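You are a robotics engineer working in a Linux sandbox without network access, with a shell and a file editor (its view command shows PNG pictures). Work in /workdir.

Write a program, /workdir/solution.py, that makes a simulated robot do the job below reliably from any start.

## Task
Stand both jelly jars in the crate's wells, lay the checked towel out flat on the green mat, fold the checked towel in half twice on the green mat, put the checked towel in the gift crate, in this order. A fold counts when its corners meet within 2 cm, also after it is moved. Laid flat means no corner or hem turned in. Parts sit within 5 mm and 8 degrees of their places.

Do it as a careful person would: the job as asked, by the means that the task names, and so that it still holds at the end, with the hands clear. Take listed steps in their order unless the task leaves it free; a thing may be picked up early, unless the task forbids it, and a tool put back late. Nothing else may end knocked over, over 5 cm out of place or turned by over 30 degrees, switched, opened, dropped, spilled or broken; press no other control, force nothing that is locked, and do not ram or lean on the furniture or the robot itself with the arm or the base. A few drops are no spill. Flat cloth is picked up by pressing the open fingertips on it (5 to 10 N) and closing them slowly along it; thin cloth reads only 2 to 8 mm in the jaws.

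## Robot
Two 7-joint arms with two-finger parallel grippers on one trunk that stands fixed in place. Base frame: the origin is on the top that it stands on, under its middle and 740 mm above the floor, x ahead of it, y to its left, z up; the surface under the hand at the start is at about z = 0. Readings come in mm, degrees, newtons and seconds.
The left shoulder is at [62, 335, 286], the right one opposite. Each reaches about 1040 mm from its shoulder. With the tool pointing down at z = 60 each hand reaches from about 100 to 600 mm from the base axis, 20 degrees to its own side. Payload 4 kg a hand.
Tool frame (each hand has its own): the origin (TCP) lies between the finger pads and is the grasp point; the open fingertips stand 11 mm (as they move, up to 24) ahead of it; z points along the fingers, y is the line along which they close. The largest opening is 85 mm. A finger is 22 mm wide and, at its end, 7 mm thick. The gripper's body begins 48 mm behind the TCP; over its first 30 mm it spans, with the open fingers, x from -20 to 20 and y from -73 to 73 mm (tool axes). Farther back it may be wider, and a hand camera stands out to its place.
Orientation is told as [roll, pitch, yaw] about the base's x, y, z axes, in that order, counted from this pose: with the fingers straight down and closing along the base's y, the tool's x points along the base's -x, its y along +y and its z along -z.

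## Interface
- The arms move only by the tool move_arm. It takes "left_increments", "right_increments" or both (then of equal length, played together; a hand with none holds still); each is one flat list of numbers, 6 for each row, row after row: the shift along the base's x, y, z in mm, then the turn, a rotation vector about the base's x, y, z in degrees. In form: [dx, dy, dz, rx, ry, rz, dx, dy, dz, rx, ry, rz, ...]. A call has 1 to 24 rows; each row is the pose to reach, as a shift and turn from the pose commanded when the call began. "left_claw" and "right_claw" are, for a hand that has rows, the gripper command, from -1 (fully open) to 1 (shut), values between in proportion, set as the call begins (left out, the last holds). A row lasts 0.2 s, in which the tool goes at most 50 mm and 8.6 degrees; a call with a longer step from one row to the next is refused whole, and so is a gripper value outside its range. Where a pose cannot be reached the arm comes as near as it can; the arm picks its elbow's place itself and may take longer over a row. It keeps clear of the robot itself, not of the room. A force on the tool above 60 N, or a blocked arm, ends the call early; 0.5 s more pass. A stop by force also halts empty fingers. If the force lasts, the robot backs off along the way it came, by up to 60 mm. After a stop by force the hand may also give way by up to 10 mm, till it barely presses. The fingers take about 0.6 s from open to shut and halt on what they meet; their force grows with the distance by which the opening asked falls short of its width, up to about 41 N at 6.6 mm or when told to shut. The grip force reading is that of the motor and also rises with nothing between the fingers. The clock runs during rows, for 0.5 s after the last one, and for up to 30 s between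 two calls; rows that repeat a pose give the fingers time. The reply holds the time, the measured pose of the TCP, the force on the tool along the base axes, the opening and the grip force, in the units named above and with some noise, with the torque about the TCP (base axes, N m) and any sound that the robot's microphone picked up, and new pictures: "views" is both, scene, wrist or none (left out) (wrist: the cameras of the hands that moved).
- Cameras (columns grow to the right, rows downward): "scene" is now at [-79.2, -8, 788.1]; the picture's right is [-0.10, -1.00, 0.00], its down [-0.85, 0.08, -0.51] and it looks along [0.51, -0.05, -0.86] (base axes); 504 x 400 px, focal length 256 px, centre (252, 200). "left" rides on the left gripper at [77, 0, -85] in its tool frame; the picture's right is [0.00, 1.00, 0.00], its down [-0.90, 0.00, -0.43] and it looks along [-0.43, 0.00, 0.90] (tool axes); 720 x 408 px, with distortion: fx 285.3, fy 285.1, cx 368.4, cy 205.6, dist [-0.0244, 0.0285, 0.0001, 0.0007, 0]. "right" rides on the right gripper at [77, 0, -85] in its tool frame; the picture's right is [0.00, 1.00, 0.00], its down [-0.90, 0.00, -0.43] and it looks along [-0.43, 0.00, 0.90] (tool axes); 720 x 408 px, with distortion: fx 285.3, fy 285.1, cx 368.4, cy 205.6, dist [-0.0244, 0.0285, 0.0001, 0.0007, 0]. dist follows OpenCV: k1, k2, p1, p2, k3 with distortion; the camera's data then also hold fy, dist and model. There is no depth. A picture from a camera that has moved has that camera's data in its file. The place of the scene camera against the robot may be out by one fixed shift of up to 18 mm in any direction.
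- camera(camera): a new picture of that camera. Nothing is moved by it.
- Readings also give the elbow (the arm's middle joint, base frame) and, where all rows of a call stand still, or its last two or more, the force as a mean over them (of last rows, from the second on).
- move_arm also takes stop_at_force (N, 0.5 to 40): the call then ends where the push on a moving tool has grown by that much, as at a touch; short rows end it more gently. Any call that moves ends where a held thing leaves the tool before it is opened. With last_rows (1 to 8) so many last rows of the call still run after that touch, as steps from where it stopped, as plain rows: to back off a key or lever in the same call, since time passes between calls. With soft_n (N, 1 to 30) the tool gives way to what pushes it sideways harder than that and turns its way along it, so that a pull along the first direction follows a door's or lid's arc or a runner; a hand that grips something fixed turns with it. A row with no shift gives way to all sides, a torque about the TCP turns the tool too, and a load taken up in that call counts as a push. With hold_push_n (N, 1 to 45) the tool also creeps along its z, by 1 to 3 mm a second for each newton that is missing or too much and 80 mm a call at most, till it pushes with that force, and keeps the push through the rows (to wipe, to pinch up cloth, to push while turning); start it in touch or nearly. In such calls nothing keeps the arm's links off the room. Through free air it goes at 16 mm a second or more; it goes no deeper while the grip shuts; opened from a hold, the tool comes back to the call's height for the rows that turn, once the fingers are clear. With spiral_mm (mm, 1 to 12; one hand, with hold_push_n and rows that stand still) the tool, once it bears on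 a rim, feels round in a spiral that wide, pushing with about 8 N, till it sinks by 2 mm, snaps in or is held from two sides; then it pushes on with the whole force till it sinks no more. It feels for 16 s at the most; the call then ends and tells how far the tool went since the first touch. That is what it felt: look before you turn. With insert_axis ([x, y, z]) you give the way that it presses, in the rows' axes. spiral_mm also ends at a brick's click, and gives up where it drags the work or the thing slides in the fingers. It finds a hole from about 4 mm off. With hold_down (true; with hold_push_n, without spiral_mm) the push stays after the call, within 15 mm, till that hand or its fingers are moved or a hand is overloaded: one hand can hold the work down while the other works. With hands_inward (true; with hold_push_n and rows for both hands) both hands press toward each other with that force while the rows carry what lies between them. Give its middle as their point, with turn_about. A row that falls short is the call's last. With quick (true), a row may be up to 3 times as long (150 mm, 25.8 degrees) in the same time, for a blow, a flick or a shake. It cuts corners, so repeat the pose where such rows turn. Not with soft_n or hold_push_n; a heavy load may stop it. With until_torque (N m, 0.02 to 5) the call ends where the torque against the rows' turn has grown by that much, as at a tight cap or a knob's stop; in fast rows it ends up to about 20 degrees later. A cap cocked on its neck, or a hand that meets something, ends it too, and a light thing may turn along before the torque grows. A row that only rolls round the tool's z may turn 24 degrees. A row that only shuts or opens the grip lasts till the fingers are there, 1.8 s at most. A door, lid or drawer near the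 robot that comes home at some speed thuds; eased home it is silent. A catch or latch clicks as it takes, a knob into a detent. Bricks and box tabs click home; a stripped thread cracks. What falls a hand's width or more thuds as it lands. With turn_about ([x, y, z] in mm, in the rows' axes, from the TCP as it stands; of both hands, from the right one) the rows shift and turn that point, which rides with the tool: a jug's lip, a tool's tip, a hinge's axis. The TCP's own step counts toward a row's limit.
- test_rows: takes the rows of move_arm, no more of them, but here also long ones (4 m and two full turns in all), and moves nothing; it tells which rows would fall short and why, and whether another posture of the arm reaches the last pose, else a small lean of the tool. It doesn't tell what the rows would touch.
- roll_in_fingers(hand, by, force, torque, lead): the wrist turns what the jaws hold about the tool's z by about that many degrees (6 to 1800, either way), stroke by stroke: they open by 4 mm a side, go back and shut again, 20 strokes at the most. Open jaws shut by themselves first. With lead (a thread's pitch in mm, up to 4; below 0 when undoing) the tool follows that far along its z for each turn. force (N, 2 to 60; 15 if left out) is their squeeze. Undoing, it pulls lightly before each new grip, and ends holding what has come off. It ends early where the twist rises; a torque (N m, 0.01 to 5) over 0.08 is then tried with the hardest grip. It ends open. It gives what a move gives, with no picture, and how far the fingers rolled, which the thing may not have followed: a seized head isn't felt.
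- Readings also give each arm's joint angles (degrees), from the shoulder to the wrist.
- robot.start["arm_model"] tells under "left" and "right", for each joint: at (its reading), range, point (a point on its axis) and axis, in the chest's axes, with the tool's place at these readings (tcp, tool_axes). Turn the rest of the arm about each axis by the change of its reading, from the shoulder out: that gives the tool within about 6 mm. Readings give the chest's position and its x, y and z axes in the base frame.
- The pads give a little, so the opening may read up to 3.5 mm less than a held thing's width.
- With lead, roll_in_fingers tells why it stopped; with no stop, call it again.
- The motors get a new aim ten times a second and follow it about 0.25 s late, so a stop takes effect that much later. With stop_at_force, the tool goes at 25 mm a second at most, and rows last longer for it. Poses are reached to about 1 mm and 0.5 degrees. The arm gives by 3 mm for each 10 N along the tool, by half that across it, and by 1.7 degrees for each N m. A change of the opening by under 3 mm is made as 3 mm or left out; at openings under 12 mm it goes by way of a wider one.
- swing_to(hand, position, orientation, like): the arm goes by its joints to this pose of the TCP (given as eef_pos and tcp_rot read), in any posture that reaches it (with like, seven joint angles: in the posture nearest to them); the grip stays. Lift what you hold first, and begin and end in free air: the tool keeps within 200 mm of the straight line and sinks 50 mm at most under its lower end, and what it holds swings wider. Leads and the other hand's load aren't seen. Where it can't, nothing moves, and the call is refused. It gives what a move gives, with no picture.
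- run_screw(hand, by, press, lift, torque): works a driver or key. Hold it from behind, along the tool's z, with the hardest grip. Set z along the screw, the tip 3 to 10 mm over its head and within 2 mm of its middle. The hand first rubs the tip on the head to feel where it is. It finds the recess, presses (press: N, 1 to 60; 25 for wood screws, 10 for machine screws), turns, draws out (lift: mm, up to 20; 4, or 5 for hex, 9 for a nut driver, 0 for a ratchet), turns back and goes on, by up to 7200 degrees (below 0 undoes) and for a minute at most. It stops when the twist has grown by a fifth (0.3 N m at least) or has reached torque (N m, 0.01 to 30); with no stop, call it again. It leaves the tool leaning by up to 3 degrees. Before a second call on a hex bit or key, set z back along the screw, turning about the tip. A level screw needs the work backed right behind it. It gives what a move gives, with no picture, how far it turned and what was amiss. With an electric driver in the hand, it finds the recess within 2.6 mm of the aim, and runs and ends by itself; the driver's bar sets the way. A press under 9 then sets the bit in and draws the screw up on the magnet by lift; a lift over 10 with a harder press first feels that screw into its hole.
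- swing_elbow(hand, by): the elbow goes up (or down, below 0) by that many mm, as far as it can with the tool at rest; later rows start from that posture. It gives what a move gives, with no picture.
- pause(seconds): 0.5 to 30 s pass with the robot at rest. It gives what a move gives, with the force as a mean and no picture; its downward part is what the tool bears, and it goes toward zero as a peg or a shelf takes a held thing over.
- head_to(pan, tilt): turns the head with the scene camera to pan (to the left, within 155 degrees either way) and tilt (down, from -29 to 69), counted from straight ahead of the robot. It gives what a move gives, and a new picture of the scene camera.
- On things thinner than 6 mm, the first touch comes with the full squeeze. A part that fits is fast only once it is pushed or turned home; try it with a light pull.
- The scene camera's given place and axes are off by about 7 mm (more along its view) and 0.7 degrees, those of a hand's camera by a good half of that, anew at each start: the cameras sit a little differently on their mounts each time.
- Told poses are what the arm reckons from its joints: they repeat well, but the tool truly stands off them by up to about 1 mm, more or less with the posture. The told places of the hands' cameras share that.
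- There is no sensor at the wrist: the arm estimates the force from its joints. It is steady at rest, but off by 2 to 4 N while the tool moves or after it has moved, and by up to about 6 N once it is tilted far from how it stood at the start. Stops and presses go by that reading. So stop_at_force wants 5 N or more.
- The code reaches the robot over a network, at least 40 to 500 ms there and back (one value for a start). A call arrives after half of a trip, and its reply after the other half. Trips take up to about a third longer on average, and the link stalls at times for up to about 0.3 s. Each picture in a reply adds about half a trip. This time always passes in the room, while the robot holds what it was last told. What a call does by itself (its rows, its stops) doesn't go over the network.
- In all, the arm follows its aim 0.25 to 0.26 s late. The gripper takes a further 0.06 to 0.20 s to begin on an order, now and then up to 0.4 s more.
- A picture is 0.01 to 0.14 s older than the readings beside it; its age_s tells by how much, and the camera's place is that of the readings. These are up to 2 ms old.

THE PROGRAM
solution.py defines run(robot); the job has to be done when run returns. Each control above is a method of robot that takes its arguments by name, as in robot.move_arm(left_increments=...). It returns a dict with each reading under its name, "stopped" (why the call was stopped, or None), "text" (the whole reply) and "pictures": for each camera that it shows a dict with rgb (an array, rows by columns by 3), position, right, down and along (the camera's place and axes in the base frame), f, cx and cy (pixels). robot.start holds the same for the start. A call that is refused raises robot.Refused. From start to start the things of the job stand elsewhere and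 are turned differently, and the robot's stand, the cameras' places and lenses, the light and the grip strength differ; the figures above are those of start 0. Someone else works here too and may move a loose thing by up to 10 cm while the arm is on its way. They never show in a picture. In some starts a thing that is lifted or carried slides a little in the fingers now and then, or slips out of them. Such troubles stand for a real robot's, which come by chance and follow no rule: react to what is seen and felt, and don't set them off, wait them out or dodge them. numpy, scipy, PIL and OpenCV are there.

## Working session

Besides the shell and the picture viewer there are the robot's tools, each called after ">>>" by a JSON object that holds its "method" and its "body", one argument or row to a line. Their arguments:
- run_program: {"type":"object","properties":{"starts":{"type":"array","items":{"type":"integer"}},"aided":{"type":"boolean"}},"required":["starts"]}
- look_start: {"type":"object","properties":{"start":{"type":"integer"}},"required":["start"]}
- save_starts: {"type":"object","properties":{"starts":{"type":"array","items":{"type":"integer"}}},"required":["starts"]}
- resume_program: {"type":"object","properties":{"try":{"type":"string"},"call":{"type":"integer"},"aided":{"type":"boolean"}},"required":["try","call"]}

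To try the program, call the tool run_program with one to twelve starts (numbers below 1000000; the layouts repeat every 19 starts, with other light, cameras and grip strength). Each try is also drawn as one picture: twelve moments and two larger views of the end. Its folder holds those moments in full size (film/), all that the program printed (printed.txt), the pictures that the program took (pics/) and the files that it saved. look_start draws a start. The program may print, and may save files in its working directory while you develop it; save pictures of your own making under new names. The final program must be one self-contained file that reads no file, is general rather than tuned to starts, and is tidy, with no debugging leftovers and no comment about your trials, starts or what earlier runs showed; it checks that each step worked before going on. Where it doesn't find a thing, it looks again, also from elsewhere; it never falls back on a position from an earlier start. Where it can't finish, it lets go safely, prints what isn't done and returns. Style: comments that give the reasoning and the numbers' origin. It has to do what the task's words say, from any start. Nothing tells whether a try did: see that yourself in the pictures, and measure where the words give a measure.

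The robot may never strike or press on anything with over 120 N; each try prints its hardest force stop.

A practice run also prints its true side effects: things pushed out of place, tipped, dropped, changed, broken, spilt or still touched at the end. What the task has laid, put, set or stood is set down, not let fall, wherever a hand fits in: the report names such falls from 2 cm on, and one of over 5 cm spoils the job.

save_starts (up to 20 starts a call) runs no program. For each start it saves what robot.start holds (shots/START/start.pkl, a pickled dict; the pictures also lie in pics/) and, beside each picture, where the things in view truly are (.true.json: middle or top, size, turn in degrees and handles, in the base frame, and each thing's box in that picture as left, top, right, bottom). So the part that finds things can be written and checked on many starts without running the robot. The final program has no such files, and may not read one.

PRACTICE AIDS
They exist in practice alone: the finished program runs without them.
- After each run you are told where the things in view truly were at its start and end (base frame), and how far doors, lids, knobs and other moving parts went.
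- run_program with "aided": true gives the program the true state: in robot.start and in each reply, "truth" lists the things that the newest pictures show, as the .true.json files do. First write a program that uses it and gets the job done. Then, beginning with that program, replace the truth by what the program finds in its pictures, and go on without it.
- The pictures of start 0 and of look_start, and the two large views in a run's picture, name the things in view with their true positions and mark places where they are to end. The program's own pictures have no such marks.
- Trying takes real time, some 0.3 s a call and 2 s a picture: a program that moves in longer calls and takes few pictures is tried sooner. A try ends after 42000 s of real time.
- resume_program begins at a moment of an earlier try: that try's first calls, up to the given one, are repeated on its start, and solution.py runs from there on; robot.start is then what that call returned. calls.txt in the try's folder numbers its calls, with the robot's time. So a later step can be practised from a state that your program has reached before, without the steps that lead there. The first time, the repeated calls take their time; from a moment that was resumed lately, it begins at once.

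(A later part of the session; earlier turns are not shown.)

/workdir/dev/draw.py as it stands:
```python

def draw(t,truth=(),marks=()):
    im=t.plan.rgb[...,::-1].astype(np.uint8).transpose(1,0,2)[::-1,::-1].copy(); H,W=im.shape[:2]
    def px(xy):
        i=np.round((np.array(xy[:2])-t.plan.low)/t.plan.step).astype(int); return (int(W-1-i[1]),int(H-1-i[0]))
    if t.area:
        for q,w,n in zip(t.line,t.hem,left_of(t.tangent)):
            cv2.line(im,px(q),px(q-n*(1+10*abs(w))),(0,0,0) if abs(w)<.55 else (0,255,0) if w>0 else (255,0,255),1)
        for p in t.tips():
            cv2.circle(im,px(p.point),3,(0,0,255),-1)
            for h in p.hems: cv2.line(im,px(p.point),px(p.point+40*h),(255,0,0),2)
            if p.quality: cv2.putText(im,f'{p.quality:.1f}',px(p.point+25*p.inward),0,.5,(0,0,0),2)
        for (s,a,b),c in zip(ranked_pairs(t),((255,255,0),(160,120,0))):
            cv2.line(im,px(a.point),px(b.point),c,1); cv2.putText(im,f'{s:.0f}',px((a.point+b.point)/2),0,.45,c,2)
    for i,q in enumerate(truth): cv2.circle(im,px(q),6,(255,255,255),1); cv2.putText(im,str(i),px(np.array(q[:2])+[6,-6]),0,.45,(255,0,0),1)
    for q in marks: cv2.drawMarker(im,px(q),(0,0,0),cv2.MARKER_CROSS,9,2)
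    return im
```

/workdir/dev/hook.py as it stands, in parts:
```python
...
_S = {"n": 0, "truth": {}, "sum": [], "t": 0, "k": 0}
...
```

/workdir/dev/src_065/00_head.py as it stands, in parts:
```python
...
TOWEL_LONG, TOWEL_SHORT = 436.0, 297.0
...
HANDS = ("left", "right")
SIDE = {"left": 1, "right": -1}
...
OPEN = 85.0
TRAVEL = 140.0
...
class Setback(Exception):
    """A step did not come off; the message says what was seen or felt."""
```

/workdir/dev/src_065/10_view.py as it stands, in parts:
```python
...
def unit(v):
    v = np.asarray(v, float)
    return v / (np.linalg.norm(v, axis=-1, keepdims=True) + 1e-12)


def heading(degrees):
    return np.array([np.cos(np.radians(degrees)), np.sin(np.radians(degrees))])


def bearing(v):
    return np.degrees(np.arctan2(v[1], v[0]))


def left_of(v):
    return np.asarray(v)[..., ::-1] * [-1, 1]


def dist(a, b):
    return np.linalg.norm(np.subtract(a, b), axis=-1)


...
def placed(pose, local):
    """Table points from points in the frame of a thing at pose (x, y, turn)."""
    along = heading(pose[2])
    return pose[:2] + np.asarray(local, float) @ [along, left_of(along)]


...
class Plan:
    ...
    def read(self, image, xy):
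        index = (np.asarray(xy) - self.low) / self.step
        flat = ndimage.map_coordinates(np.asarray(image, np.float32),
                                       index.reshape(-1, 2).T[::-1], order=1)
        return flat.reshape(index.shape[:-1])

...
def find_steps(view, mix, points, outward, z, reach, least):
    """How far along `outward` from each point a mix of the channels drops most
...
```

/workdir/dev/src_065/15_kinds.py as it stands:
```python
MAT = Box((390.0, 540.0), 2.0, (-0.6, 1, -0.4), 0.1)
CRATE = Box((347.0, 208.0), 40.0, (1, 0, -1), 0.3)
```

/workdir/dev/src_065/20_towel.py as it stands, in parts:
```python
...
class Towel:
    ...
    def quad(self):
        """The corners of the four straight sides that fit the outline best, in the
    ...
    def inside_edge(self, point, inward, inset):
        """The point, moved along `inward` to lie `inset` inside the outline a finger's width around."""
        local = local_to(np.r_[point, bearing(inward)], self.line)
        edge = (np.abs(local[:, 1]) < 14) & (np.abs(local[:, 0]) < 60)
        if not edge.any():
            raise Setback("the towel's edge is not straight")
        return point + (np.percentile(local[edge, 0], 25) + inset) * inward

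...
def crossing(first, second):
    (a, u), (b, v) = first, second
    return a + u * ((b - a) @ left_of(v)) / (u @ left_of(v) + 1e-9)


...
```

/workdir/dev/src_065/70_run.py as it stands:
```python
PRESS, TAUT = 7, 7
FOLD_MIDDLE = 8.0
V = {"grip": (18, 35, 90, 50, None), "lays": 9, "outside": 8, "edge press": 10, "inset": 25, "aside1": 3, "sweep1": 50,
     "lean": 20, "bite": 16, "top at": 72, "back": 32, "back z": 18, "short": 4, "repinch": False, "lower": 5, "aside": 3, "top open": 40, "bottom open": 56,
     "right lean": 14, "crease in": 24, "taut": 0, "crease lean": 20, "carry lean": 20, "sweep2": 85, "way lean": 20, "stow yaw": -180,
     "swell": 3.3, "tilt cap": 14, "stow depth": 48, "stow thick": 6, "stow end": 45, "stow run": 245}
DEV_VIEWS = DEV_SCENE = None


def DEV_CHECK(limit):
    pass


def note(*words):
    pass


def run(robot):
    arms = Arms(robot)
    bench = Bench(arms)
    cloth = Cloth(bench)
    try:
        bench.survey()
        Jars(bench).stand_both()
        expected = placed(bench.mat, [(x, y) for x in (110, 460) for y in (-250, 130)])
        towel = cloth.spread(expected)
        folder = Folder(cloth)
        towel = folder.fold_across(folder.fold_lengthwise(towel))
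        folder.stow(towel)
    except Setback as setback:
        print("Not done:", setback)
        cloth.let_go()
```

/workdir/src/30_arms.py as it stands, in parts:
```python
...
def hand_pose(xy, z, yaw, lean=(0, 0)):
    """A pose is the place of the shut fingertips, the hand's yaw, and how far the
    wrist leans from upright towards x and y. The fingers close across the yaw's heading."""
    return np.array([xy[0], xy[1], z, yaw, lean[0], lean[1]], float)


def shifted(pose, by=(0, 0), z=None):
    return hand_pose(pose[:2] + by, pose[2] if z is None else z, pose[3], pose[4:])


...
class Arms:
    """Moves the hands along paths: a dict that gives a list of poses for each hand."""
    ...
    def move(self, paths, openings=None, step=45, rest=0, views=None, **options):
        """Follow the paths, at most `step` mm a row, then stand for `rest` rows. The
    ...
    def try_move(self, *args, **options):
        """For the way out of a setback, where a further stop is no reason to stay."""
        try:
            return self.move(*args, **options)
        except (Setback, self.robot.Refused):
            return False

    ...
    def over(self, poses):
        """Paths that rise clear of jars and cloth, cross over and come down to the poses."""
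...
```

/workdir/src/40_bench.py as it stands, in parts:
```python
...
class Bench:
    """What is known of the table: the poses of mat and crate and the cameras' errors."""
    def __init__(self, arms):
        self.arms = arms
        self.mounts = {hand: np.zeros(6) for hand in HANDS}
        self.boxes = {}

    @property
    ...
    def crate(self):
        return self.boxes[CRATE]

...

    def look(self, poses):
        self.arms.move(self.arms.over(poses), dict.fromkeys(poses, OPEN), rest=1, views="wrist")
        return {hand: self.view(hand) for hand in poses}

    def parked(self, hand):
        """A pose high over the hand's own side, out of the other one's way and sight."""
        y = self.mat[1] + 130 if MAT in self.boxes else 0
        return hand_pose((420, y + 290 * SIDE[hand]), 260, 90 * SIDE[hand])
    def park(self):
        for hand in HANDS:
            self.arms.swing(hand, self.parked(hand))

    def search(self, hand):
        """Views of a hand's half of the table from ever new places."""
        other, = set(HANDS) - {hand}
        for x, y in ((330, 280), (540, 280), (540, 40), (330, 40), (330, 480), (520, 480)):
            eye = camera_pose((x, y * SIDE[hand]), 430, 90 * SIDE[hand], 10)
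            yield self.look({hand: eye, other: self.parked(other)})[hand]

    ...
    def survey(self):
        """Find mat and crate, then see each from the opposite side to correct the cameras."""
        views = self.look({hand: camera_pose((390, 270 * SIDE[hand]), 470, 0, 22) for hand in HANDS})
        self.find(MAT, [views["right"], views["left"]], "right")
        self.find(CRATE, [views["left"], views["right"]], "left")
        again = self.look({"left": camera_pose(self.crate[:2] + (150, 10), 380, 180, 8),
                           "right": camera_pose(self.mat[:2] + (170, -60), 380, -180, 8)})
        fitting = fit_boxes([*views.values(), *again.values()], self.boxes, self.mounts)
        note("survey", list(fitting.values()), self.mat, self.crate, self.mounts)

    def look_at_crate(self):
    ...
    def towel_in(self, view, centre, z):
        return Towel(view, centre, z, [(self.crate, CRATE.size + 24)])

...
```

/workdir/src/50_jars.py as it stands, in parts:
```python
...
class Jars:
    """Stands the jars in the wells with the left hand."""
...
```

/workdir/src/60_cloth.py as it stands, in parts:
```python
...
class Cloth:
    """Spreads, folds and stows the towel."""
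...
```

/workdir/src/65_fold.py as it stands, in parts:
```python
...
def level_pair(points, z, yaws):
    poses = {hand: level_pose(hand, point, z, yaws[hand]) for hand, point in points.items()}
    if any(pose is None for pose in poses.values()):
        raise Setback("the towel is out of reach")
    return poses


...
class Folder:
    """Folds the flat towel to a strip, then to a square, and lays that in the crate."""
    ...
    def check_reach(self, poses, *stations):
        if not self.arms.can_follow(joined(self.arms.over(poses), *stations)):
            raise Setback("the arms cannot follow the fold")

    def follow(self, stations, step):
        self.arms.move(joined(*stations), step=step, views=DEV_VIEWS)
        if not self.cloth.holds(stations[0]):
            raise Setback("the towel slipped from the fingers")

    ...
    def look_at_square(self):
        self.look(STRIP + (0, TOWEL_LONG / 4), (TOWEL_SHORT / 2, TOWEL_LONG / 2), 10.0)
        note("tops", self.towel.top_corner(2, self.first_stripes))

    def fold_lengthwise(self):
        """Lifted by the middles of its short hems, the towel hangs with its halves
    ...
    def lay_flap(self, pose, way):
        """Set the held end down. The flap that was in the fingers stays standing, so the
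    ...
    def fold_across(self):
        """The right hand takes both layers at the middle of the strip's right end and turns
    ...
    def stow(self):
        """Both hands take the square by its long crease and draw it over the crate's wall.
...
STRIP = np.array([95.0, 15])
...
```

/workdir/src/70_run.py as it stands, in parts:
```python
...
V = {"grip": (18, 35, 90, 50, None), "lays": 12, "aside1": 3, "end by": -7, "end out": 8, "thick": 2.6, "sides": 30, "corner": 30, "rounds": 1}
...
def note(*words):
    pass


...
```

```bash
cd /workdir && cat src/65_fold.py src/70_run.py; cat dev/build.sh dev/hook.py dev/w0.py dev/b3.py
```

```text
# ---------------------------------------------------------------- folding and stowing

def carried(poses, middle, turn, z):
    """The hands' poses, moved to a new middle and turned as one rigid pair."""
    start, pivot = middle_of(poses), np.r_[0, 0, turn]
    return {hand: hand_pose(middle + placed(pivot, pose[:2] - start), z, pose[3] + turn, placed(pivot, pose[4:]))
            for hand, pose in poses.items()}


def middle_of(poses):
    return np.mean([pose[:2] for pose in poses.values()], 0)


def joined(*stations):
    """Paths through stations, each of which gives a pose or a path for each hand."""
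    return {hand: [pose for station in stations for pose in np.reshape(station[hand], (-1, 6))]
            for hand in stations[0]}


def level_pair(points, z, yaws):
    poses = {hand: level_pose(hand, point, z, yaws[hand]) for hand, point in points.items()}
    if any(pose is None for pose in poses.values()):
        raise Setback("the towel is out of reach")
    return poses


def laying_down(ends, way, drop):
    """Stations that lay cloth, hanging by `drop`, down along `way`. As it lands the hands go
    on almost level by 50 mm, which turns the ends of both layers back and leaves no tuck."""
    legs = ((drop + 50, drop + 8), (drop + 27, drop - 22), (drop - 15, drop - 47), (22, 20), (0, 0))
    return [{hand: shifted(pose, -back * way, pose[2] + up) for hand, pose in ends.items()} for back, up in legs]


class EdgeGrip:
    """The fingers astride an edge of the folded towel. A pinch from above takes the top
    layer alone; a finger that comes along the mat from outside pushes up all layers."""

    def __init__(self, held, inward, opening, thickness):
        self.held, self.inward, self.opening, self.thickness = held, inward, opening, thickness

    def pose(self, closed, z=0):
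        """The pose with the fingers closed by this share. The inner finger stays where it is,
        on the cloth, and the hand tilts to keep the outer one lower by the cloth's thickness."""
        width = self.opening * (1 - closed)
        tilt = min(np.degrees(self.thickness / (width + 7)), 8)
        return hand_pose(self.held[:2] - width / 2 * self.inward, z, self.held[3], self.held[4:] - tilt * self.inward)


class Folder:
    """Folds the flat towel to a strip, then to a square, and lays that in the crate."""

    def __init__(self, cloth, towel):
        self.cloth, self.bench, self.arms = cloth, cloth.bench, cloth.arms
        self.towel = towel
        # The near right corner ends on top of the square.
        self.first_stripes = towel.first_stripes(0)

    def check_reach(self, poses, *stations):
        if not self.arms.can_follow(joined(self.arms.over(poses), *stations)):
            raise Setback("the arms cannot follow the fold")

    def follow(self, stations, step):
        self.arms.move(joined(*stations), step=step, views=DEV_VIEWS)
        if not self.cloth.holds(stations[0]):
            raise Setback("the towel slipped from the fingers")

    def release(self, way):
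        """Open, with room on the side to which the held cloth falls back, and rise."""
        arms = self.arms
        arms.move({hand: [shifted(arms.pose(hand), 8 * way)] for hand in HANDS}, dict.fromkeys(HANDS, 36), rest=1)
        arms.move({hand: [shifted(arms.pose(hand), z=TRAVEL)] for hand in HANDS}, step=25, views=DEV_VIEWS)

    def look(self, middle, size, z):
        corners = middle + (np.array(size) / 2 + 28) * [(-1, -1), (-1, 1), (1, -1), (1, 1)]
        self.towel = self.bench.look_at_towel(placed(self.bench.mat, corners), z)
        note("towel", self.towel)
        sides, corner = self.cloth.misfit(self.towel, size)
        if sides > V["sides"] or corner > V["corner"]:
            raise Setback("the fold is not even")

    def look_at_strip(self):
        self.look(STRIP, (TOWEL_SHORT / 2, TOWEL_LONG), 6.0)
        note("tops", self.towel.top_corner(1, self.first_stripes + (0, 18)), self.towel.top_corner(2, self.first_stripes + 18))

    def look_at_square(self):
        self.look(STRIP + (0, TOWEL_LONG / 4), (TOWEL_SHORT / 2, TOWEL_LONG / 2), 10.0)
        note("tops", self.towel.top_corner(2, self.first_stripes))

    def fold_lengthwise(self):
        """Lifted by the middles of its short hems, the towel hangs with its halves
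        face to face, and it is laid down so with the crease towards the robot."""
        arms, mat, towel = self.arms, self.bench.mat, self.towel
        near_right, far_right, far_left, near_left = towel.quad()
        points = {"left": towel.halfway(far_left, near_left, 25), "right": towel.halfway(near_right, far_right, 25)}
        points = {hand: point + V["aside1"] * heading(mat[2]) for hand, point in points.items()}
        across = bearing(points["left"] - points["right"])
        poses = level_pair(points, 0, {"left": across, "right": across - 360})
        half = dist(*points.values()) / 2
        drop, back = TOWEL_SHORT / 2 - 25, -heading(mat[2])
        ends = level_pair({hand: placed(mat, STRIP + (19 - TOWEL_SHORT / 4, SIDE[hand] * half)) for hand in HANDS}, 14,
                          {"left": mat[2] + 90, "right": mat[2] - 270})
        start, *down = laying_down(ends, back, drop)
        up = [{hand: shifted(pose, z=start[hand][2]) for hand, pose in poses.items()}, start]
        self.check_reach(poses, *up, *down)
        arms.move(arms.over({hand: shifted(pose, z=60) for hand, pose in poses.items()}), dict.fromkeys(HANDS, 51))
        arms.move({hand: [touching(pose, 6)] for hand, pose in poses.items()}, step=35)
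        arms.press(HANDS, PRESS + 1)
        arms.move(dict.fromkeys(HANDS, []), dict.fromkeys(HANDS, 0), rest=4, hold_push_n=PRESS + 1)
        self.follow([{hand: shifted(arms.pose(hand), z=28) for hand in HANDS}], 15)
        self.follow(up, 30)
        self.follow(down, 24)
        self.release(back)
        self.look_at_strip()

    def straddle(self, grips, give=0):
        """Close the fingers round an edge and lift it a little, outward by `give`."""
        arms = self.arms
        arms.move(arms.over({hand: grip.pose(0, 70) for hand, grip in grips.items()}),
                  {hand: grip.opening for hand, grip in grips.items()})
        arms.move({hand: [touching(grip.pose(0), 6)] for hand, grip in grips.items()}, step=35)
        arms.press(grips, EDGE_PRESS)
        for closed in (0.22, 0.45, 0.7, 1):
            arms.move({hand: [grip.pose(closed, arms.pose(hand)[2])] for hand, grip in grips.items()},
                      {hand: grip.opening * (1 - closed) for hand, grip in grips.items()},
                      rest=1 + 2 * (closed == 1), hold_push_n=EDGE_PRESS, views=DEV_VIEWS if closed == 1 else None)
        self.follow([{hand: shifted(arms.pose(hand), -give * grip.inward, 27) for hand, grip in grips.items()}], 15)

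    def lay_flap(self, pose, way):
        """Set the held end down. The flap that was in the fingers stays standing, so the
        outer finger opens away from it and the shut fingers then stroke it over in an arc."""
        arms = self.arms
        arms.move({"right": [hand_pose(pose[:2], 18, pose[3], 10 * way)]}, step=20)
        now = arms.pose("right")
        arms.move({"right": [shifted(now, 8 * way), shifted(now, 30 * way, now[2] + 3)]}, {"right": 76}, step=12, rest=2)
        arms.move({"right": [shifted(now, 30 * way, 60)]}, step=25)
        arc = [hand_pose(pose[:2] + (END_BITE - back) * way, z, pose[3], -20 * way)
               for back, z in ((72, 60), (72, 40), (66, 17), (38, 17), (24, 23), (10, 20), (8, 11), (8, 50))]
        arms.move({"right": arc[:2]}, {"right": 0}, views=DEV_VIEWS)
        arms.move({"right": arc[2:7]}, step=9, rest=2)
        arms.move({"right": arc[7:]}, step=20, views=DEV_VIEWS)

    def fold_across(self):
        """The right hand takes both layers at the middle of the strip's right end and turns
        that half over like a page. A grip nearer the corners would leave them kinked."""
        arms = self.arms
        for thickness in (2.4, 3.1, 2.0):
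            strip = self.towel
            _, far_right, far_left, _ = strip.quad()
            along = unit(far_left - far_right)
            back = left_of(along)
            start, end = (strip.inside_edge(strip.inside_edge(corner + 25 * inward, back, 68), inward, END_BITE)
                          for corner, inward in ((far_right, along), (far_left, -along)))
            end += V["end by"] * along - V["end out"] * back
            note("start", start, "end", end)
            held = level_pair({"right": start}, 0, {"right": bearing(along) - 270})["right"]
            grip = EdgeGrip(held, along, END_BITE + 8, thickness)
            middle, half = (start + end) / 2, (end - start) / 2
            path = [{"right": hand_pose(middle + part * half + by * back, 18 + up * np.linalg.norm(half), held[3],
                                        0.2 * by * back + 10 * max(part, 0) * along)} for part, up, by in PAGE_TURN]
            self.check_reach({"right": grip.pose(0)}, *path)
            arms.move(arms.over({"left": hand_pose(self.bench.crate[:2] + (130, 340), 300, 90)}))
            self.straddle({"right": grip})
            if arms.width("right") > 3.3:
                self.follow(path[:3], 25)
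                self.follow(path[3:], 22)
                self.lay_flap(shifted(held, end - start), along)
                return self.square_up()
            print("Only the top layer came up.")
            self.lay_flap(held, -along)
            self.look_at_strip()
        raise Setback("the fingers do not get under the strip's end")

    def square_up(self):
        """The top layer goes the long way round the fold and lands short. A fingertip
        slides it out to the corner of the others, which stay where they are."""
        arms = self.arms
        for tries_left in (2, 1, 0):
            self.look_at_square()
            corner, ways = self.towel.corner_frame(2)
            top = self.towel.top_corner(2, self.first_stripes)
            short = np.maximum(ways @ (top - corner), 0)
            if np.linalg.norm(short) < 6 or not tries_left:
                break
            pose = level_pair({"right": top + (28, 45) @ ways}, 14, {"right": bearing(ways[1]) % 360 - 360})["right"]
            arms.move(arms.over({"right": shifted(pose, z=40)}), {"right": 0})
            arms.move({"right": [pose]}, step=15)
            arms.press(["right"], 5)
            arms.move({"right": [shifted(arms.pose("right"), -(short + 4 * unit(short)) @ ways)]}, step=4, rest=2)
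            arms.move({"right": [shifted(arms.pose("right"), z=60)]}, step=20)

    def stow(self):
        """Both hands take the square by its long crease and draw it over the crate's wall.
        Its hems trail flat all the way, since layers that hang would fan out."""
        bench, square = self.bench, self.towel
        bench.look_at_crate()
        bench.park()
        right, _, _, left = square.quad()
        along = unit(right - left)
        inward = left_of(along)
        poses = level_pair({"left": square.inside_edge(left + 25 * along, inward, CREASE_BITE),
                            "right": square.inside_edge(right - 25 * along, inward, CREASE_BITE)}, 0,
                           {"left": bearing(along) + 360, "right": bearing(along)})
        grips = {hand: EdgeGrip(pose, inward, CREASE_BITE + 5, V["thick"]) for hand, pose in poses.items()}
        turn = wrapped(bench.crate[2] - 90 - bearing(inward))
        tail = TOWEL_SHORT / 2 - CREASE_BITE
        # The hem is drawn straight on, like a trailer's axle, round a pivot in line with it.
        hem = middle_of(poses) + tail * inward
        pivot = hem + (local_to(bench.crate, hem)[0] - BAY_MIDDLE[0]) * left_of(inward)
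        wall, over = -BAY_SIZE[1] / 2, CRATE.height + 32
        curve = []
        for part in np.linspace(0.125, 1, 8):
            z = 30 + (over - 30) * part
            hands = hem - (tail - 0.45 * (z - 15)) * inward
            curve.append(carried(poses, placed(np.r_[pivot, part * turn], hands - pivot), part * turn, z))
        curve = [pair for pair in curve if local_to(bench.crate, middle_of(pair))[1] < wall + 10]
        end = TOWEL_SHORT / 4 - CREASE_BITE + 8
        inside = [carried(poses, placed(bench.crate, BAY_MIDDLE + (0, y)), turn, z)
                  for y, z in ((wall + 30, over), (wall + 70, 45), (end - 15, 28), (end, 22))]
        self.check_reach({hand: grip.pose(0) for hand, grip in grips.items()}, *curve, *inside)
        self.straddle(grips, 8)
        self.follow(curve, 20)
        self.follow(inside, 18)
        self.release(left_of(heading(bench.crate[2])))
        bench.look({"left": camera_pose(bench.crate[:2] + (60, 20), 340, 180, 15), "right": bench.parked("right")})


STRIP = np.array([95.0, 15])
END_BITE, CREASE_BITE, EDGE_PRESS = 52.0, 48.0, 10
PAGE_TURN = ((-0.93, 0.24, 3.5), (-0.58, 0.63, 11), (0, 0.76, 17.5), (0.45, 0.66, 19), (0.72, 0.48, 15.5),
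             (0.92, 0.22, 7.5), (0.97, 0.09, 2.5))

PRESS, TAUT = 7, 7
FOLD_MIDDLE = 8.0
V = {"grip": (18, 35, 90, 50, None), "lays": 12, "aside1": 3, "end by": -7, "end out": 8, "thick": 2.6, "sides": 30, "corner": 30, "rounds": 1}
DEV_VIEWS = DEV_SCENE = None


def note(*words):
    pass


def run(robot):
    arms = Arms(robot)
    bench = Bench(arms)
    cloth = Cloth(bench)
    try:
        bench.survey()
        Jars(bench).stand_both()
        expected = placed(bench.mat, [(x, y) for x in (110, 460) for y in (-250, 130)])
        for _ in range(V["rounds"]):
            folder = Folder(cloth, cloth.spread(expected))
            try:
                folder.fold_lengthwise()
                folder.fold_across()
                return folder.stow()
            except Setback as setback:
                print("Beginning the towel again:", setback)
                expected = cloth.let_go() or folder.towel.line
        raise Setback("the towel is not folded in the crate")
    except Setback as setback:
        print("Not done:", setback)
        cloth.let_go()
#!/bin/bash
# build.sh [setup file]: with a setup file, a development build
cd /workdir
if [ -n "$1" ]; then cat src/*.py dev/draw.py dev/hook.py $1 > solution.py; else cat src/*.py > solution.py; fi
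python3 -m py_compile solution.py && wc -l solution.py


# ================================================================ development only
import builtins, json, time, traceback
np.set_printoptions(precision=1, suppress=True, linewidth=250)
_LOG = open("log.txt", "w")
_S = {"n": 0, "truth": {}, "sum": [], "t": 0, "k": 0}
def _log(*a): builtins.print(*a, file=_LOG, flush=True)
def print(*a):
    _log("PRINT", *a); _S["sum"].append(" ".join(map(str, a))[:110])
def _truth_line():
    t = _S["truth"].get("checked towel")
    if not t: return ""
    c = np.array(t["own_corners"], float); d = dist(c[:, None], c)
    return f"open {t['lies_open']} top {t['top_z']} own {c.astype(int).tolist()} d03 {d[0,3]:.0f} d12 {d[1,2]:.0f} d01 {d[0,1]:.0f} d23 {d[2,3]:.0f} dmax {d.max():.0f}"
def note(*a):
    if a[0] == "towel":
        t = a[1]; tr = _S["truth"].get("checked towel", {}); _S["k"] += 1
        im = draw(t, tr.get("own_corners", []))
        cv2.putText(im, f"{_S['n']} a{t.area/436/297:.2f} {tr.get('lies_open','')}", (100, 130), 0, .6, (0, 255, 255), 2)
        cv2.imwrite(f"t{_S['k']:02d}_{_S['n']:03d}.png", im)
        _log("TOWEL", _S["n"], f"area {t.area/436/297:.2f}", _truth_line())
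        c = np.array(tr.get("own_corners", np.zeros((4, 3))), float); d = dist(c[:, None], c)
        _S["sum"].append(f"{t.area/436/297:.2f}" + (f"[{d[0,3]:.0f},{d[1,2]:.0f},{d[0,1]:.0f},{d[2,3]:.0f}]" if d[0, 3] + d[1, 2] < 150 and tr and _S["k"] > 1 else ""))
    else: _log("NOTE", *a)
class _Proxy:
    def __init__(s, robot):
        s.r, s.start, s.Refused = robot, robot.start, robot.Refused; s.arms = Arms(s); s.keep(robot.start)
    def keep(s, st):
        for t in st.get("truth") or []: _S["truth"][t["name"]] = t
    def __getattr__(s, name):
        def call(**k):
            import sys
            f = sys._getframe(1); names = []
            while f and len(names) < 4:
                names.append(f.f_code.co_name); f = f.f_back
            tag = ".".join([n for n in names if n not in ("move", "can_follow", "call", "run", "_run", "follow")][:2][::-1])
            st = getattr(s.r, name)(**k); _S["n"] += 1
            if name == "test_rows":
                _log(_S["n"], "test", st["text"][:260]); return st
            s.keep(st)
            if "time" in st: s.arms.reading = st; _S["t"] = st["time"]
            opts = {a: (round(float(b), 2) if isinstance(b, float) else b) for a, b in k.items() if "increments" not in a and a != "views"}
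            _log(_S["n"], tag, "t", _S["t"], opts or "", "STOP " + st["stopped"][:60] if st.get("stopped") else "",
                 *[f"{h[0]}:{s.arms.pose(h)} F{st[h+'_contact_force']} w{st[h+'_grip_width']} {np.round(st[h+'_torque'][:2], 2).tolist() if 'hold_push_n' in k else ''} q{np.array(st[h+'_joint angles'])[[0,1,2,4,6]].astype(int)}" for h in HANDS if h + "_increments" in k])
            for c, p in (st.get("pictures") or {}).items():
                cv2.imwrite(f"p{_S['n']:03d}_{tag.split('.')[-1]}_{c}.png", np.asarray(p["rgb"])[..., ::-1])
                json.dump({"cam": {a: np.array(b).tolist() for a, b in p.items() if a != "rgb"}, "truth": st.get("truth")},
                          open(f"p{_S['n']:03d}_{tag.split('.')[-1]}_{c}.json", "w"))
            if st.get("pictures") and st.get("truth") and any(w in tag for w in ("turn_", "at", "smooth_out", "slide", "stow", "fold", "carry", "probe", "hang", "shake", "straddle", "release", "page", "scoop")): _log("      ", _truth_line())
            return st
        return call
STARTS={(569,264):0,(537,324):1,(558,366):2,(414,348):3,(558,291):4,(276,435):5,(602,305):6,(473,343):7,(602,107):8,(477,364):9,(503,331):10,(503,233):11,(502,411):12,(398,402):13,(352,363):14,(379,381):15,(236,285):16,(469,362):16,(262,369):17,(502,362):18}
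def which(robot):
    for t in robot.start.get('truth') or []:
        if 'jar' in t['name'] and tuple(int(v) for v in t['centre'][:2]) in STARTS: return STARTS[tuple(int(v) for v in t['centre'][:2])]
_run = run
def run(robot):
    t0 = time.time()
    try:
        setup(which(robot))
        _run(_Proxy(robot))
    except Exception:
        _log(traceback.format_exc()); _S["sum"].append(traceback.format_exc()[-400:])
    builtins.print(" | ".join(_S["sum"]), f"| sim {_S['t']:.0f}s wall {time.time()-t0:.0f}s")
def resumed(mat, crate, left, right):
    def survey(self):
        self.boxes.update({MAT: np.array(mat), CRATE: np.array(crate)})
        self.mounts.update(left=np.array(left), right=np.array(right))
    Bench.survey = survey
    Jars.stand_both = lambda self: None
def begin(robot, size=None):
    arms = Arms(robot); bench = Bench(arms); cloth = Cloth(bench); bench.survey()
    folder = Folder(cloth)
    strip = bench.towel_in(bench.view("right"), placed(bench.mat, STRIP), 6.0); note("towel", strip)
    bench.park()
    return arms, bench, cloth, folder, strip
def setup(k):
    global DEV_VIEWS, DEV_SCENE
    DEV_VIEWS, DEV_SCENE = "wrist", "both"
    resumed([284.7,-270,0],[303,135.9,0],[-0.8,0.9,-3.3,0.2,-0.4,0],[-0.9,-0.2,5,-0.3,-0.1,-0.2])
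def DEV_CHECK(limit):
    c = np.array(_S["truth"]["checked towel"]["own_corners"], float)
    if dist(c[:, None], c).max() > limit: raise Setback("corners apart")
def setup(k):
    global DEV_VIEWS, DEV_SCENE
    DEV_VIEWS, DEV_SCENE = "wrist", None
    _S["sum"].append(f"k{k}")
_stow = Folder.stow
def stow(self):
    _stow(self); c = np.array(_S["truth"]["checked towel"]["own_corners"], float); _S["sum"].append(f"END {dist(c[:, None], c).max():.0f}")
Folder.stow = stow
```

```bash
cd /workdir && cat dev/tedge.py dev/folds.py dev/brief.sh dev/last.sh dev/show.sh dev/mock2.py; ls runs | tail -20; sed -n 55,70p runs/037_start7/calls.txt
```

```text
import sys,json,cv2,numpy as np
exec(''.join(open(f'/workdir/src/{f}').read() for f in ('00_head.py','10_view.py','15_kinds.py','20_towel.py')))
exec(open('/workdir/dev/draw.py').read())
ims=[]
for f in sys.argv[1:]:
    j=json.load(open(f+'.json')); p=j['cam']; p['rgb']=cv2.imread(f+'.png')[...,::-1]
    cam=f.split('_')[-1]
    v=View(p,cam,np.array({'left':[2.3, 2.8, 5.6, .3, .2, .4],'right':[-.3, -.5, 4.7, -.1, -.5, .5]}[cam]))
    t=Towel(v,(353,-60),4.0)
    own=[x for x in j['truth'] if 'towel' in x['name']][0]['own_corners']
    ims.append(draw(t,own))
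cv2.imwrite('/workdir/view/m.png',np.hstack(ims))
import sys,re,numpy as np
# corners in the order near-right, far-right, far-left, near-left of the flat towel; relative to the mat's crease point
for run in sys.argv[1:]:
    L=open(f'/workdir/runs/{run}/log.txt').read().split('\n'); mat=None; order=None; last=''; print(run)
    for i,l in enumerate(L):
        if l.startswith('NOTE survey'): mat=np.array(re.findall(r'\] \[(.*?)\]',l)[0].split()[:2],float)
        m=re.match(r'(\d+) (\S+) t ',l)
        if m: last=m[1]+' '+m[2].split('.')[-1][:12]+' w'+'/'.join(re.findall(r' w(\S+)',l)); name=m[2]
        o=re.search(r'own (.*?\]\])',l)
        if not o: continue
        c=np.array(eval(o[1]),float)
        if l.startswith('TOWEL') and float(l.split()[3])>.9:
            d=c[:,:2]-c[:,:2].mean(0); order=np.argsort(np.arctan2(d[:,1],d[:,0])); flat=(c[order]-[*mat,0]).astype(int).tolist(); continue
        if order is None or not(re.search('fold|stow|straddle|release',name) or (l.startswith('TOWEL') and flat is None)): continue
        if flat: print('  flat',str(flat).replace(' ','')); flat=None
        c=c[order]-[*mat,0]; D=np.linalg.norm(c[:,None]-c,axis=-1)
        print(f"  {'look' if l.startswith('TOWEL') else last:30s}",str(c.astype(int).tolist()).replace(' ',''),f'r{D[0,1]:.0f} l{D[2,3]:.0f} max{D.max():.0f}')
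#!/bin/bash
# brief.sh [run]: presses and truth lines only
cd /workdir; dev/show.sh $1 | grep -E "^ open|TOWEL|NOTE|PRINT|Error|Setback|straddle|press|pinch|pull|^[0-9]{3}_" | sed -E 's/ d03.*dmax/ max/; s/^ open [0-9.]+ top ([0-9]+)\.0 own/    top \1/; s/ t [0-9.]+ / /; s/^([0-9]+) [a-z_0-9]+\./\1 /' | cut -c1-190
#!/bin/bash
# last.sh [camera] [scale] [cols]: log and montage of the newest run
cd /workdir; dev/show.sh | grep -v -E "^[0-9]+ [a-zA-Z_.]*(look|park|press)" | cut -c1-170; r=$(ls runs | tail -1); rm -f view/m.png
python3 dev/mont.py view/m.png ${3:-3} ${2:-0.6} $(ls runs/$r/p*_${1:-right}.png | tail -${4:-9})
#!/bin/bash
cd /workdir; date; r=${1:-$(ls runs | tail -1)}; echo $r
sed -E 's/ q\[[^]]*\]//g; s/\{[^}]*\}//; s/ +/ /g; s/\[ /[/g; s/, /,/g' runs/$r/log.txt | grep -v -E "^ File|^ [~^ ]+$|test every|park.swing" | awk '!(/^ open/ && $0==last){print} /^ open/{last=$0}' | cut -c1-220
import sys; sys.path.insert(0,'/workdir/dev'); from mock import *
import cv2
def rot(a): a=np.radians(a); return np.array([[np.cos(a),-np.sin(a)],[np.sin(a),np.cos(a)]])
class Mock2(Mock):
    def __init__(s,k,script):
        super().__init__(k); T=s.start['truth']
        s.M=np.array([t for t in T if 'mat' in t['name']][0]['top'][:2]); s.C=s.M+[18,405]
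        s.J=[np.array([*t['centre'][:2],82.]) for t in T if 'jar' in t['name']]; s.held=None
        s.heap=np.array([t for t in T if 'towel' in t['name']][0]['corners'])[:,:2]; s.script=script; s.stage=0; s.cloth=False
        s.hook=Mock2.after
    def towel(s,P):
        if s.stage==0:
            m=np.array([cv2.pointPolygonTest(s.heap.astype(np.float32),(0,0),False)]); img=np.zeros((400,400),np.uint8)
            cv2.fillPoly(img,[((s.heap+[0,800])/3).astype(np.int32)],1); i=np.clip(((P+[0,800])/3).astype(int),0,399)
            return img[i[...,1],i[...,0]]>0,P@rot(33)
        c,a,size=s.script[min(s.stage,len(s.script))-1]; L=(P-s.M-c)@rot(a)+np.array(size)/2
        return ((L>0)&(L<size)).all(-1),np.minimum(L,size-L)
    def render(s,st,h):
        p=dict(s.start['pictures'][h])
        if h=='scene': return p
        R=Rot.from_euler('xyz',st[h+'_tcp_rot'],degrees=True).as_matrix()@R0
        p['position']=np.array(st[h+'_eef_pos'])+R@[77,0,-85]
        for k,v in(('right',[0,1,0]),('down',[-.9026,0,-.4305]),('along',[-.4305,0,.9026])): p[k]=R@v
        p['dist']=[0]*5; u,v=np.meshgrid(np.arange(720),np.arange(408))
        ray=((u-p['cx'])/p['f'])[...,None]*p['right']+((v-p['cy'])/p['fy'])[...,None]*p['down']+p['along']
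        at=lambda z:p['position'][:2]+ray[...,:2]*((z-p['position'][2])/np.minimum(ray[...,2:],-.01))
        im=np.zeros((408,720,3))+130
        im[(np.abs(at(2)-s.M)<[195,270]).all(-1)]=(100,135,85)
        im[(np.abs(at(40)-s.C)<[173.5,104]).all(-1)]=(220,160,95)
        m,L=s.towel(at(3)); d=((L-22.7)%36<18).sum(-1)
        im[m]=np.array([(245,230,200),(245,190,140),(240,140,50)])[d[m]]
        for j in s.J:
            r=np.linalg.norm(at(j[2])-j[:2],axis=-1); im[r<25.5]=(200,150,50); im[r<21]=(245,240,230)
        p['rgb']=cv2.GaussianBlur(im,(0,0),.7).astype(np.uint8); return p
    def after(s,st,k):
        for h in('left','right'):
            if h+'_increments' not in k: continue
            P=np.array(st[h+'_eef_pos'])
            if k.get(h+'_claw')==1:
                near=[j for j in s.J if np.linalg.norm(j[:2]-P[:2])<10]
                if near: s.held=near[0]; st[h+'_grip_width']=55.7
                else: s.cloth='hold_push_n' in k; st[h+'_grip_width']=6.0
            elif h+'_claw' in k:
                if s.held is not None: s.held[2]=87; s.held=None
                if s.cloth: s.cloth=False; s.stage+=1
            if h=='left' and s.held is not None: s.held[:]=P+[0,0,18]
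        if abs(k.get('left_claw',0)-.53)<.01 and 'hold_push_n' not in k: s.stage+=1
        if k.get('views') in('wrist','both'): st['pictures']={h:s.render(st,h) for h in('left','right') if h+'_increments' in k}
    def camera(s,camera):
        st=dict(s.st); st['pictures']={camera:s.render(st,camera)}; return st
    def test_rows(s,**k):
        for h in('left','right'):
            if h+'_increments' not in k: continue
            rows=np.array(k[h+'_increments']).reshape(-1,6); assert len(rows)<=24
        return {'text':'every row is in reach'}
if __name__=='__main__':
    for k in map(int,sys.argv[1:]):
        m=load(); F=(297,436)
        r=Mock2(k,[((110,20),85,F),((160,0),3,F),((60,10),-3,F),((24,10),2,F),((98,10),1,(148,436)),((98,118),1,(148,218)),((-16,405),90,(148,218))])
        r.script[2]=((60,10),-3,F); del r.script[2]
        m.run(r); print(os.getcwd())
058_start7
059_start7
060_start7
061_start7
062_start7
063_start7
064_start7
065_start7
066_start190
066_start191
066_start192
066_start193
066_start194
066_start195
066_start198
066_start199
066_start200
066_start201
066_start204
066_start206
55 151.2 s swing_to
56 155.5 s move_arm
57 156.7 s move_arm
58 161.0 s move_arm
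59 162.1 s move_arm
60 162.2 s test_rows
61 165.6 s move_arm
62 169.8 s swing_to
63 170.0 s test_rows
64 176.6 s move_arm
65 178.5 s move_arm
66 179.5 s move_arm
67 180.8 s move_arm
68 187.2 s move_arm
69 188.7 s move_arm
70 191.9 s move_arm
```

```bash
cd /workdir && python3 - <<'EOF'
import re
p='src/40_bench.py'; s=open(p).read()
s=s.replace('''    def look(self, poses):
        self.arms.move(self.arms.over(poses), dict.fromkeys(poses, OPEN), rest=1, views="wrist")
        return {hand: self.view(hand) for hand in poses}
''','''    def look(self, poses):
        arms, openings = self.arms, dict.fromkeys(poses, OPEN)
        if not arms.try_move(arms.over(poses), openings, rest=1, views="wrist"):
            self.park()
            arms.move(arms.over(poses), openings, rest=1, views="wrist")
        return {hand: self.view(hand) for hand in poses}
''')
s=s.replace('''        """Find mat and crate, then see each from the opposite side to correct the cameras."""
''','''        """Find mat and crate, then see each from the opposite side to correct the cameras."""
        self.park()
''')
s=s.replace('''        note("survey", list(fitting.values()), self.mat, self.crate, self.mounts)
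''','''        self.find_edge([again["right"], views["right"]])
        note("survey", list(fitting.values()), self.mat, self.crate, self.mounts, self.edge)

    def find_edge(self, views):
        """Where, across the mat, the table ends on the right: its grey gives way to the brown floor."""
        guess = -MAT.size[1] / 2 - 48
        points = placed(self.mat, [(x, guess) for x in range(0, 190, 8)])
        outward = np.tile(heading(self.mat[2] - 90), (len(points), 1))
        for view in itertools.chain(views, self.search("right")):
            shift, good = find_steps(view, (-1, 0, 1), points, outward, 0, 36, 0.1)
            if good.sum() > 10 and np.subtract(*np.percentile(shift[good], (75, 25))) < 3:
                self.edge = guess - np.median(shift[good]) - 2
                return
        raise Setback("the table's edge is nowhere to be seen")
''')
s=s.replace('''        self.boxes = {}
''','''        self.boxes, self.edge = {}, None
''')
open(p,'w').write(s)

p='src/65_fold.py'; s=open(p).read()
a=s.index('    def lay_flap(self'); b=s.index('    def stow(self)')
s=s[:a]+'''    def fold_across(self):
        """The right hand takes the overhanging end by its faces and turns that half over like a page."""
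        arms, mat, strip = self.arms, self.bench.mat, self.towel
        near_right, far_right, far_left, near_left = strip.quad()
        along = unit(far_left - far_right)
        back, yaw = left_of(along), bearing(along) - 270
        rim = crossing((far_left + TOWEL_SHORT / 4 * back, along), (placed(mat, (0, self.bench.edge)), heading(mat[2])))
        end = strip.inside_edge(far_left + TOWEL_SHORT / 4 * back, -along, 0)
        overhang = TOWEL_LONG - dist(rim, end)
        bite = overhang - SCOOP[-1][0]
        note("overhang", overhang, "rim", rim, "end", end)
        scoop = [jaw_pose(rim - out * along, z, yaw, -V["lean"] * along, 76) for out, z in SCOOP]
        start = rim - SCOOP[-1][0] * along
        end = end - (bite + V["end by"]) * along - V["end out"] * back
        middle, half = (start + end) / 2, (end - start) / 2
        page = [hand_pose(middle + part * half, 12 + up * np.linalg.norm(half), yaw, lean * along)
                for part, up, lean in PAGE_TURN]
        self.check_reach({"right": scoop[0]}, {"right": scoop + page})
        arms.move(arms.over({"left": hand_pose(self.bench.crate[:2] + (130, 340), 300, 90), "right": scoop[0]}), {"right": 76})
        arms.move({"right": scoop[1:3]}, step=15, views=DEV_VIEWS)
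        arms.move({"right": scoop[3:]}, step=8, rest=1, views=DEV_VIEWS)
        for opening in (50, 24, 0):
            arms.move({"right": [jaw_pose(start, 3, yaw, -V["lean"] * along, opening)]}, {"right": opening},
                      rest=1 + 2 * (opening == 0), views=DEV_VIEWS if opening == 0 else None)
        self.follow([{"right": page[:4]}], 25)
        self.follow([{"right": page[4:]}], 20)
        last = page[-1]
        arms.move({"right": [jaw_pose(last[:2], last[2], yaw, last[4:], 24)]}, {"right": 24}, rest=2)
        away = jaw_pose(last[:2] + (bite + 12) * along, last[2], yaw, last[4:], 24)
        arms.move({"right": [away]}, step=10, views=DEV_VIEWS)
        arms.move({"right": [shifted(away, z=TRAVEL)]})
        self.look_at_square()

'''+s[b:]
s=s.replace('''class EdgeGrip:''','''def jaw_pose(xy, z, yaw, lean, opening):
    """The pose of a hand, leaning along the line in which it closes, that has its lower
    fingertip at this place. The fingers swing on links, so they shorten as they open."""
    cos, sin = heading(np.linalg.norm(lean))
    shorter = 12 * (opening / OPEN) ** 2.6
    return hand_pose(xy - (shorter * sin + opening / 2 * cos) * unit(lean),
                     z - shorter * cos + opening / 2 * sin, yaw, lean)


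class EdgeGrip:''')
s=s.replace('''        ends = level_pair({hand: placed(mat, STRIP + (19 - TOWEL_SHORT / 4, SIDE[hand] * half)) for hand in HANDS}, 14,
                          {"left": mat[2] + 90, "right": mat[2] - 270})
''','''        ends, drawn = (level_pair({hand: placed(mat, middle + (19 - TOWEL_SHORT / 4, SIDE[hand] * half)) for hand in HANDS},
                                  14, {"left": mat[2] + 90, "right": mat[2] - 270}) for middle in (STRIP, self.strip))
''')
s=s.replace("self.check_reach(poses, *up, *down)","self.check_reach(poses, *up, *down, drawn)")
s=s.replace('''        self.follow(down, 24)
''','''        self.follow(down, 24)
        arms.move(dict.fromkeys(HANDS, []), rest=3)
        self.follow([drawn], 10)
''')
s=s.replace('''        self.towel = towel
''','''        self.towel = towel
        self.strip = np.array([STRIP[0] - 15, self.bench.edge - V["overhang"] + TOWEL_LONG / 2])
''',1)
s=s.replace("self.look(STRIP, (TOWEL_SHORT / 2, TOWEL_LONG), 6.0)","self.look(self.strip, (TOWEL_SHORT / 2, TOWEL_LONG), 6.0)")
s=s.replace("self.look(STRIP + (0, TOWEL_LONG / 4),","self.look(self.strip + (0, TOWEL_LONG / 4),")
a=s.index('STRIP = np.array')
s=s[:a]+'''STRIP = np.array([110.0, -37])
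CREASE_BITE, EDGE_PRESS = 48.0, 10
SCOOP = ((52, 0), (42, -34), (6, -48), (13, -34), (15, -19), (13, -9), (9, 0))
PAGE_TURN = ((-0.93, 0.24, -42), (-0.58, 0.63, -24), (0, 0.78, 0), (0.45, 0.68, 16), (0.72, 0.5, 26),
             (0.92, 0.24, 34), (0.98, 0.09, 38), (1, 0, 38))
'''
open(p,'w').write(s)
p='src/70_run.py'; s=open(p).read()
s=s.replace('"end by": -7, "end out": 8,','"end by": 0, "end out": 0, "lean": 48, "overhang": 38,')
open(p,'w').write(s)
EOF
cat > dev/w0.py <<'EOF'
def resumed(mat, crate, left, right, edge=-300.5):
    def survey(self):
        self.boxes.update({MAT: np.array(mat), CRATE: np.array(crate)})
        self.mounts.update(left=np.array(left), right=np.array(right)); self.edge = edge
    Bench.survey = survey
    Jars.stand_both = lambda self: None
def begin(robot, where=(25, 8), z=3.0):
    arms = Arms(robot); bench = Bench(arms); cloth = Cloth(bench); bench.survey()
    towel = bench.towel_in(bench.view("right"), placed(bench.mat, where), z); note("towel", towel)
    bench.park()
    return arms, bench, cloth, Folder(cloth, towel)
def setup(k):
    global DEV_VIEWS, DEV_SCENE
    DEV_VIEWS, DEV_SCENE = "wrist", "both"
    resumed([284.7,-270,0],[303,135.9,0],[-0.8,0.9,-3.3,0.2,-0.4,0],[-0.9,-0.2,5,-0.3,-0.1,-0.2])
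def DEV_CHECK(limit):
    c = np.array(_S["truth"]["checked towel"]["own_corners"], float)
    if dist(c[:, None], c).max() > limit: raise Setback("corners apart")
EOF
cat > dev/w1.py <<'EOF'
def _run(robot):
    arms, bench, cloth, folder = begin(robot)
    folder.fold_lengthwise()
    folder.fold_across()
    DEV_CHECK(40)
    folder.stow()
EOF
grep -n "62\b" runs/037_start7/calls.txt | head -3; ls runs | tail -3; grep -l "resum" runs/05*/printed.txt runs/06*/printed.txt 2>/dev/null | head; head -5 runs/065_start7/log.txt | cut -c1-200
dev/build.sh && python3 dev/mock2.py 0 4; dev/build.sh "dev/w0.py dev/w1.py"
```

```text
59:59 162.1 s move_arm
60:60 162.2 s test_rows
62:62 169.8 s swing_to
066_start201
066_start204
066_start206
TOWEL 0 area 0.49 open 0.5 top 19.0 own [[447, -39, 3], [451, -41, 9], [451, -472, 5], [444, -471, 3]] d03 432 d12 431 d01 7 d23 7 dmax 433
1 park.swing t 216.2 {'hand': 'right', 'position': [420.0, -430.0, 283.0], 'orientation': [0.0, 0.0, -89.99999999999999], 'like': [-45, 25, -50, 90, 22, 75, 55]} 
NOTE start [ 385.2 -421.8] end [393.  -97.6]
2 turn_corner t 219.1   l:[430.1 480.4 299.4  90.    0.2  -0.1] F[-0.9, -0.6, -0.4] w85.2  q[-49  16 -37  10 102]
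3 test every row is in reach
1631 solution.py
Not done: the table's edge is nowhere to be seen
/tmp/tmp7_4apcuf
Not done: the table's edge is nowhere to be seen
/tmp/tmp89o3p18m
1743 solution.py
```

```bash
cd /workdir && sed -i 's/        im=np.zeros((408,720,3))+130/        im=np.zeros((408,720,3))+130; im[at(0)[...,1]<s.M[1]-300]=(150,110,70)/' dev/mock2.py && dev/build.sh && python3 dev/mock2.py 0 4; dev/build.sh "dev/w0.py dev/w1.py"; head -4 runs/039_start7/log.txt | cut -c1-200; sed -n 58,66p runs/039_start7/calls.txt; ls runs/039_start7 | head -30; head -3 runs/037_start7/calls.txt
```

```text
1631 solution.py
Beginning the towel again: the fold is not even
Not done: the towel is not folded in the crate
/tmp/tmpssesfpxe
Beginning the towel again: the fold is not even
Not done: the towel is not folded in the crate
/tmp/tmphtym41b0
1743 solution.py
NOTE survey [] [284.7 -270 0]
1 test every row is in reach
2 look_at_towel.look t 174.4 {'right_claw': -1.0, 'left_claw': -1.0}  l:[419.8 150.2 260.4  90.1  -0.1  -0. ] F[0.5, 0.4, -1.0] w85.2 q[ -7  20 -46  15  48] r:[ 459.5 -269.8  317.1    0.    25.8    0.
3 park.swing t 178.9 {'hand': 'right', 'position': [420.0, -430.0, 283.0], 'orientation': [0.0, 0.0, -89.99999999999999], 'like': [-45, 25, -50, 90, 22, 75, 55]} 
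58 161.0 s move_arm
59 162.1 s move_arm
60 162.2 s test_rows
61 165.6 s move_arm
62 169.8 s swing_to
63 169.9 s test_rows
64 174.4 s move_arm
65 178.9 s swing_to
66 179.0 s test_rows
calls.txt
film
film.png
log.txt
p002_look_left.json
p002_look_left.png
p002_look_right.json
p002_look_right.png
p011_fold_lengthwise_left.json
p011_fold_lengthwise_left.png
p011_fold_lengthwise_right.json
p011_fold_lengthwise_right.png
p011_fold_lengthwise_scene.json
p011_fold_lengthwise_scene.png
p012_fold_lengthwise_left.json
p012_fold_lengthwise_left.png
p012_fold_lengthwise_right.json
p012_fold_lengthwise_right.png
p012_fold_lengthwise_scene.json
p012_fold_lengthwise_scene.png
p013_fold_lengthwise_left.json
p013_fold_lengthwise_left.png
p013_fold_lengthwise_right.json
p013_fold_lengthwise_right.png
p013_fold_lengthwise_scene.json
p013_fold_lengthwise_scene.png
p015_release_left.json
p015_release_left.png
p015_release_right.json
p015_release_right.png
1 2.4 s move_arm
2 8.4 s move_arm
3 10.4 s move_arm
```

>>> {"method": "resume_program", "body": {
  "try": "037_start7",
  "call": 61,
  "aided": true
}}

```text
start 7: the program ran to its end; ended at 208 s after 18 calls; force stops 0; side effects: none; picture: runs/067_start7/film.png
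truly, at the start (base frame, mm): cactus jelly jar middle [473.0, 343.0, 41.0], turned 130.0 degrees; cactus jelly jar middle [281.0, 343.0, 41.0], turned -121.0 degrees; checked towel middle [612.0, -312.0, 19.0], its own corners [[735.0, -411.0, 16.0], [636.0, -414.0, 5.0], [522.0, -248.0, 1.0], [665.0, -242.0, 24.0]], 22% lying open; green mat top [285.0, -270.0, 2.0], turned 90.0 degrees; gift crate top [269.0, 135.0, 5.0], turned 90.0 degrees; gift crate middle [303.0, 135.0, 20.0], turned 90.0 degrees
truly, at the end (base frame, mm): cactus jelly jar middle [473.0, 343.0, 41.0], turned 130.0 degrees; cactus jelly jar middle [281.0, 343.0, 41.0], turned -121.0 degrees; checked towel middle [380.0, -387.0, 3.0], its own corners [[441.0, -170.0, 7.0], [444.0, -173.0, 10.0], [446.0, -591.0, -24.0], [439.0, -589.0, -25.0]], 50% lying open; green mat top [285.0, -270.0, 2.0], turned 90.0 degrees; gift crate top [269.0, 135.0, 5.0], turned 90.0 degrees; gift crate middle [303.0, 135.0, 20.0], turned 90.0 degrees
0.98 | 0.45 |   File "solution.py", line 1512, in fold_lengthwise
    self.look_at_strip()
    ~~~~~~~~~~~~~~~~~~^^
  File "solution.py", line 1479, in look_at_strip
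    self.look(self.strip, (TOWEL_SHORT / 2, TOWEL_LONG), 6.0)
    ~~~~~~~~~^^^^^^^^^^^^^^^^^^^^^^^^^^^^^^^^^^^^^^^^^^^^^^^^
  File "solution.py", line 1476, in look
    raise Setback("the fold is not even")
<run_path>.Setback: the fold is not even
 | sim 208s wall 287s
```

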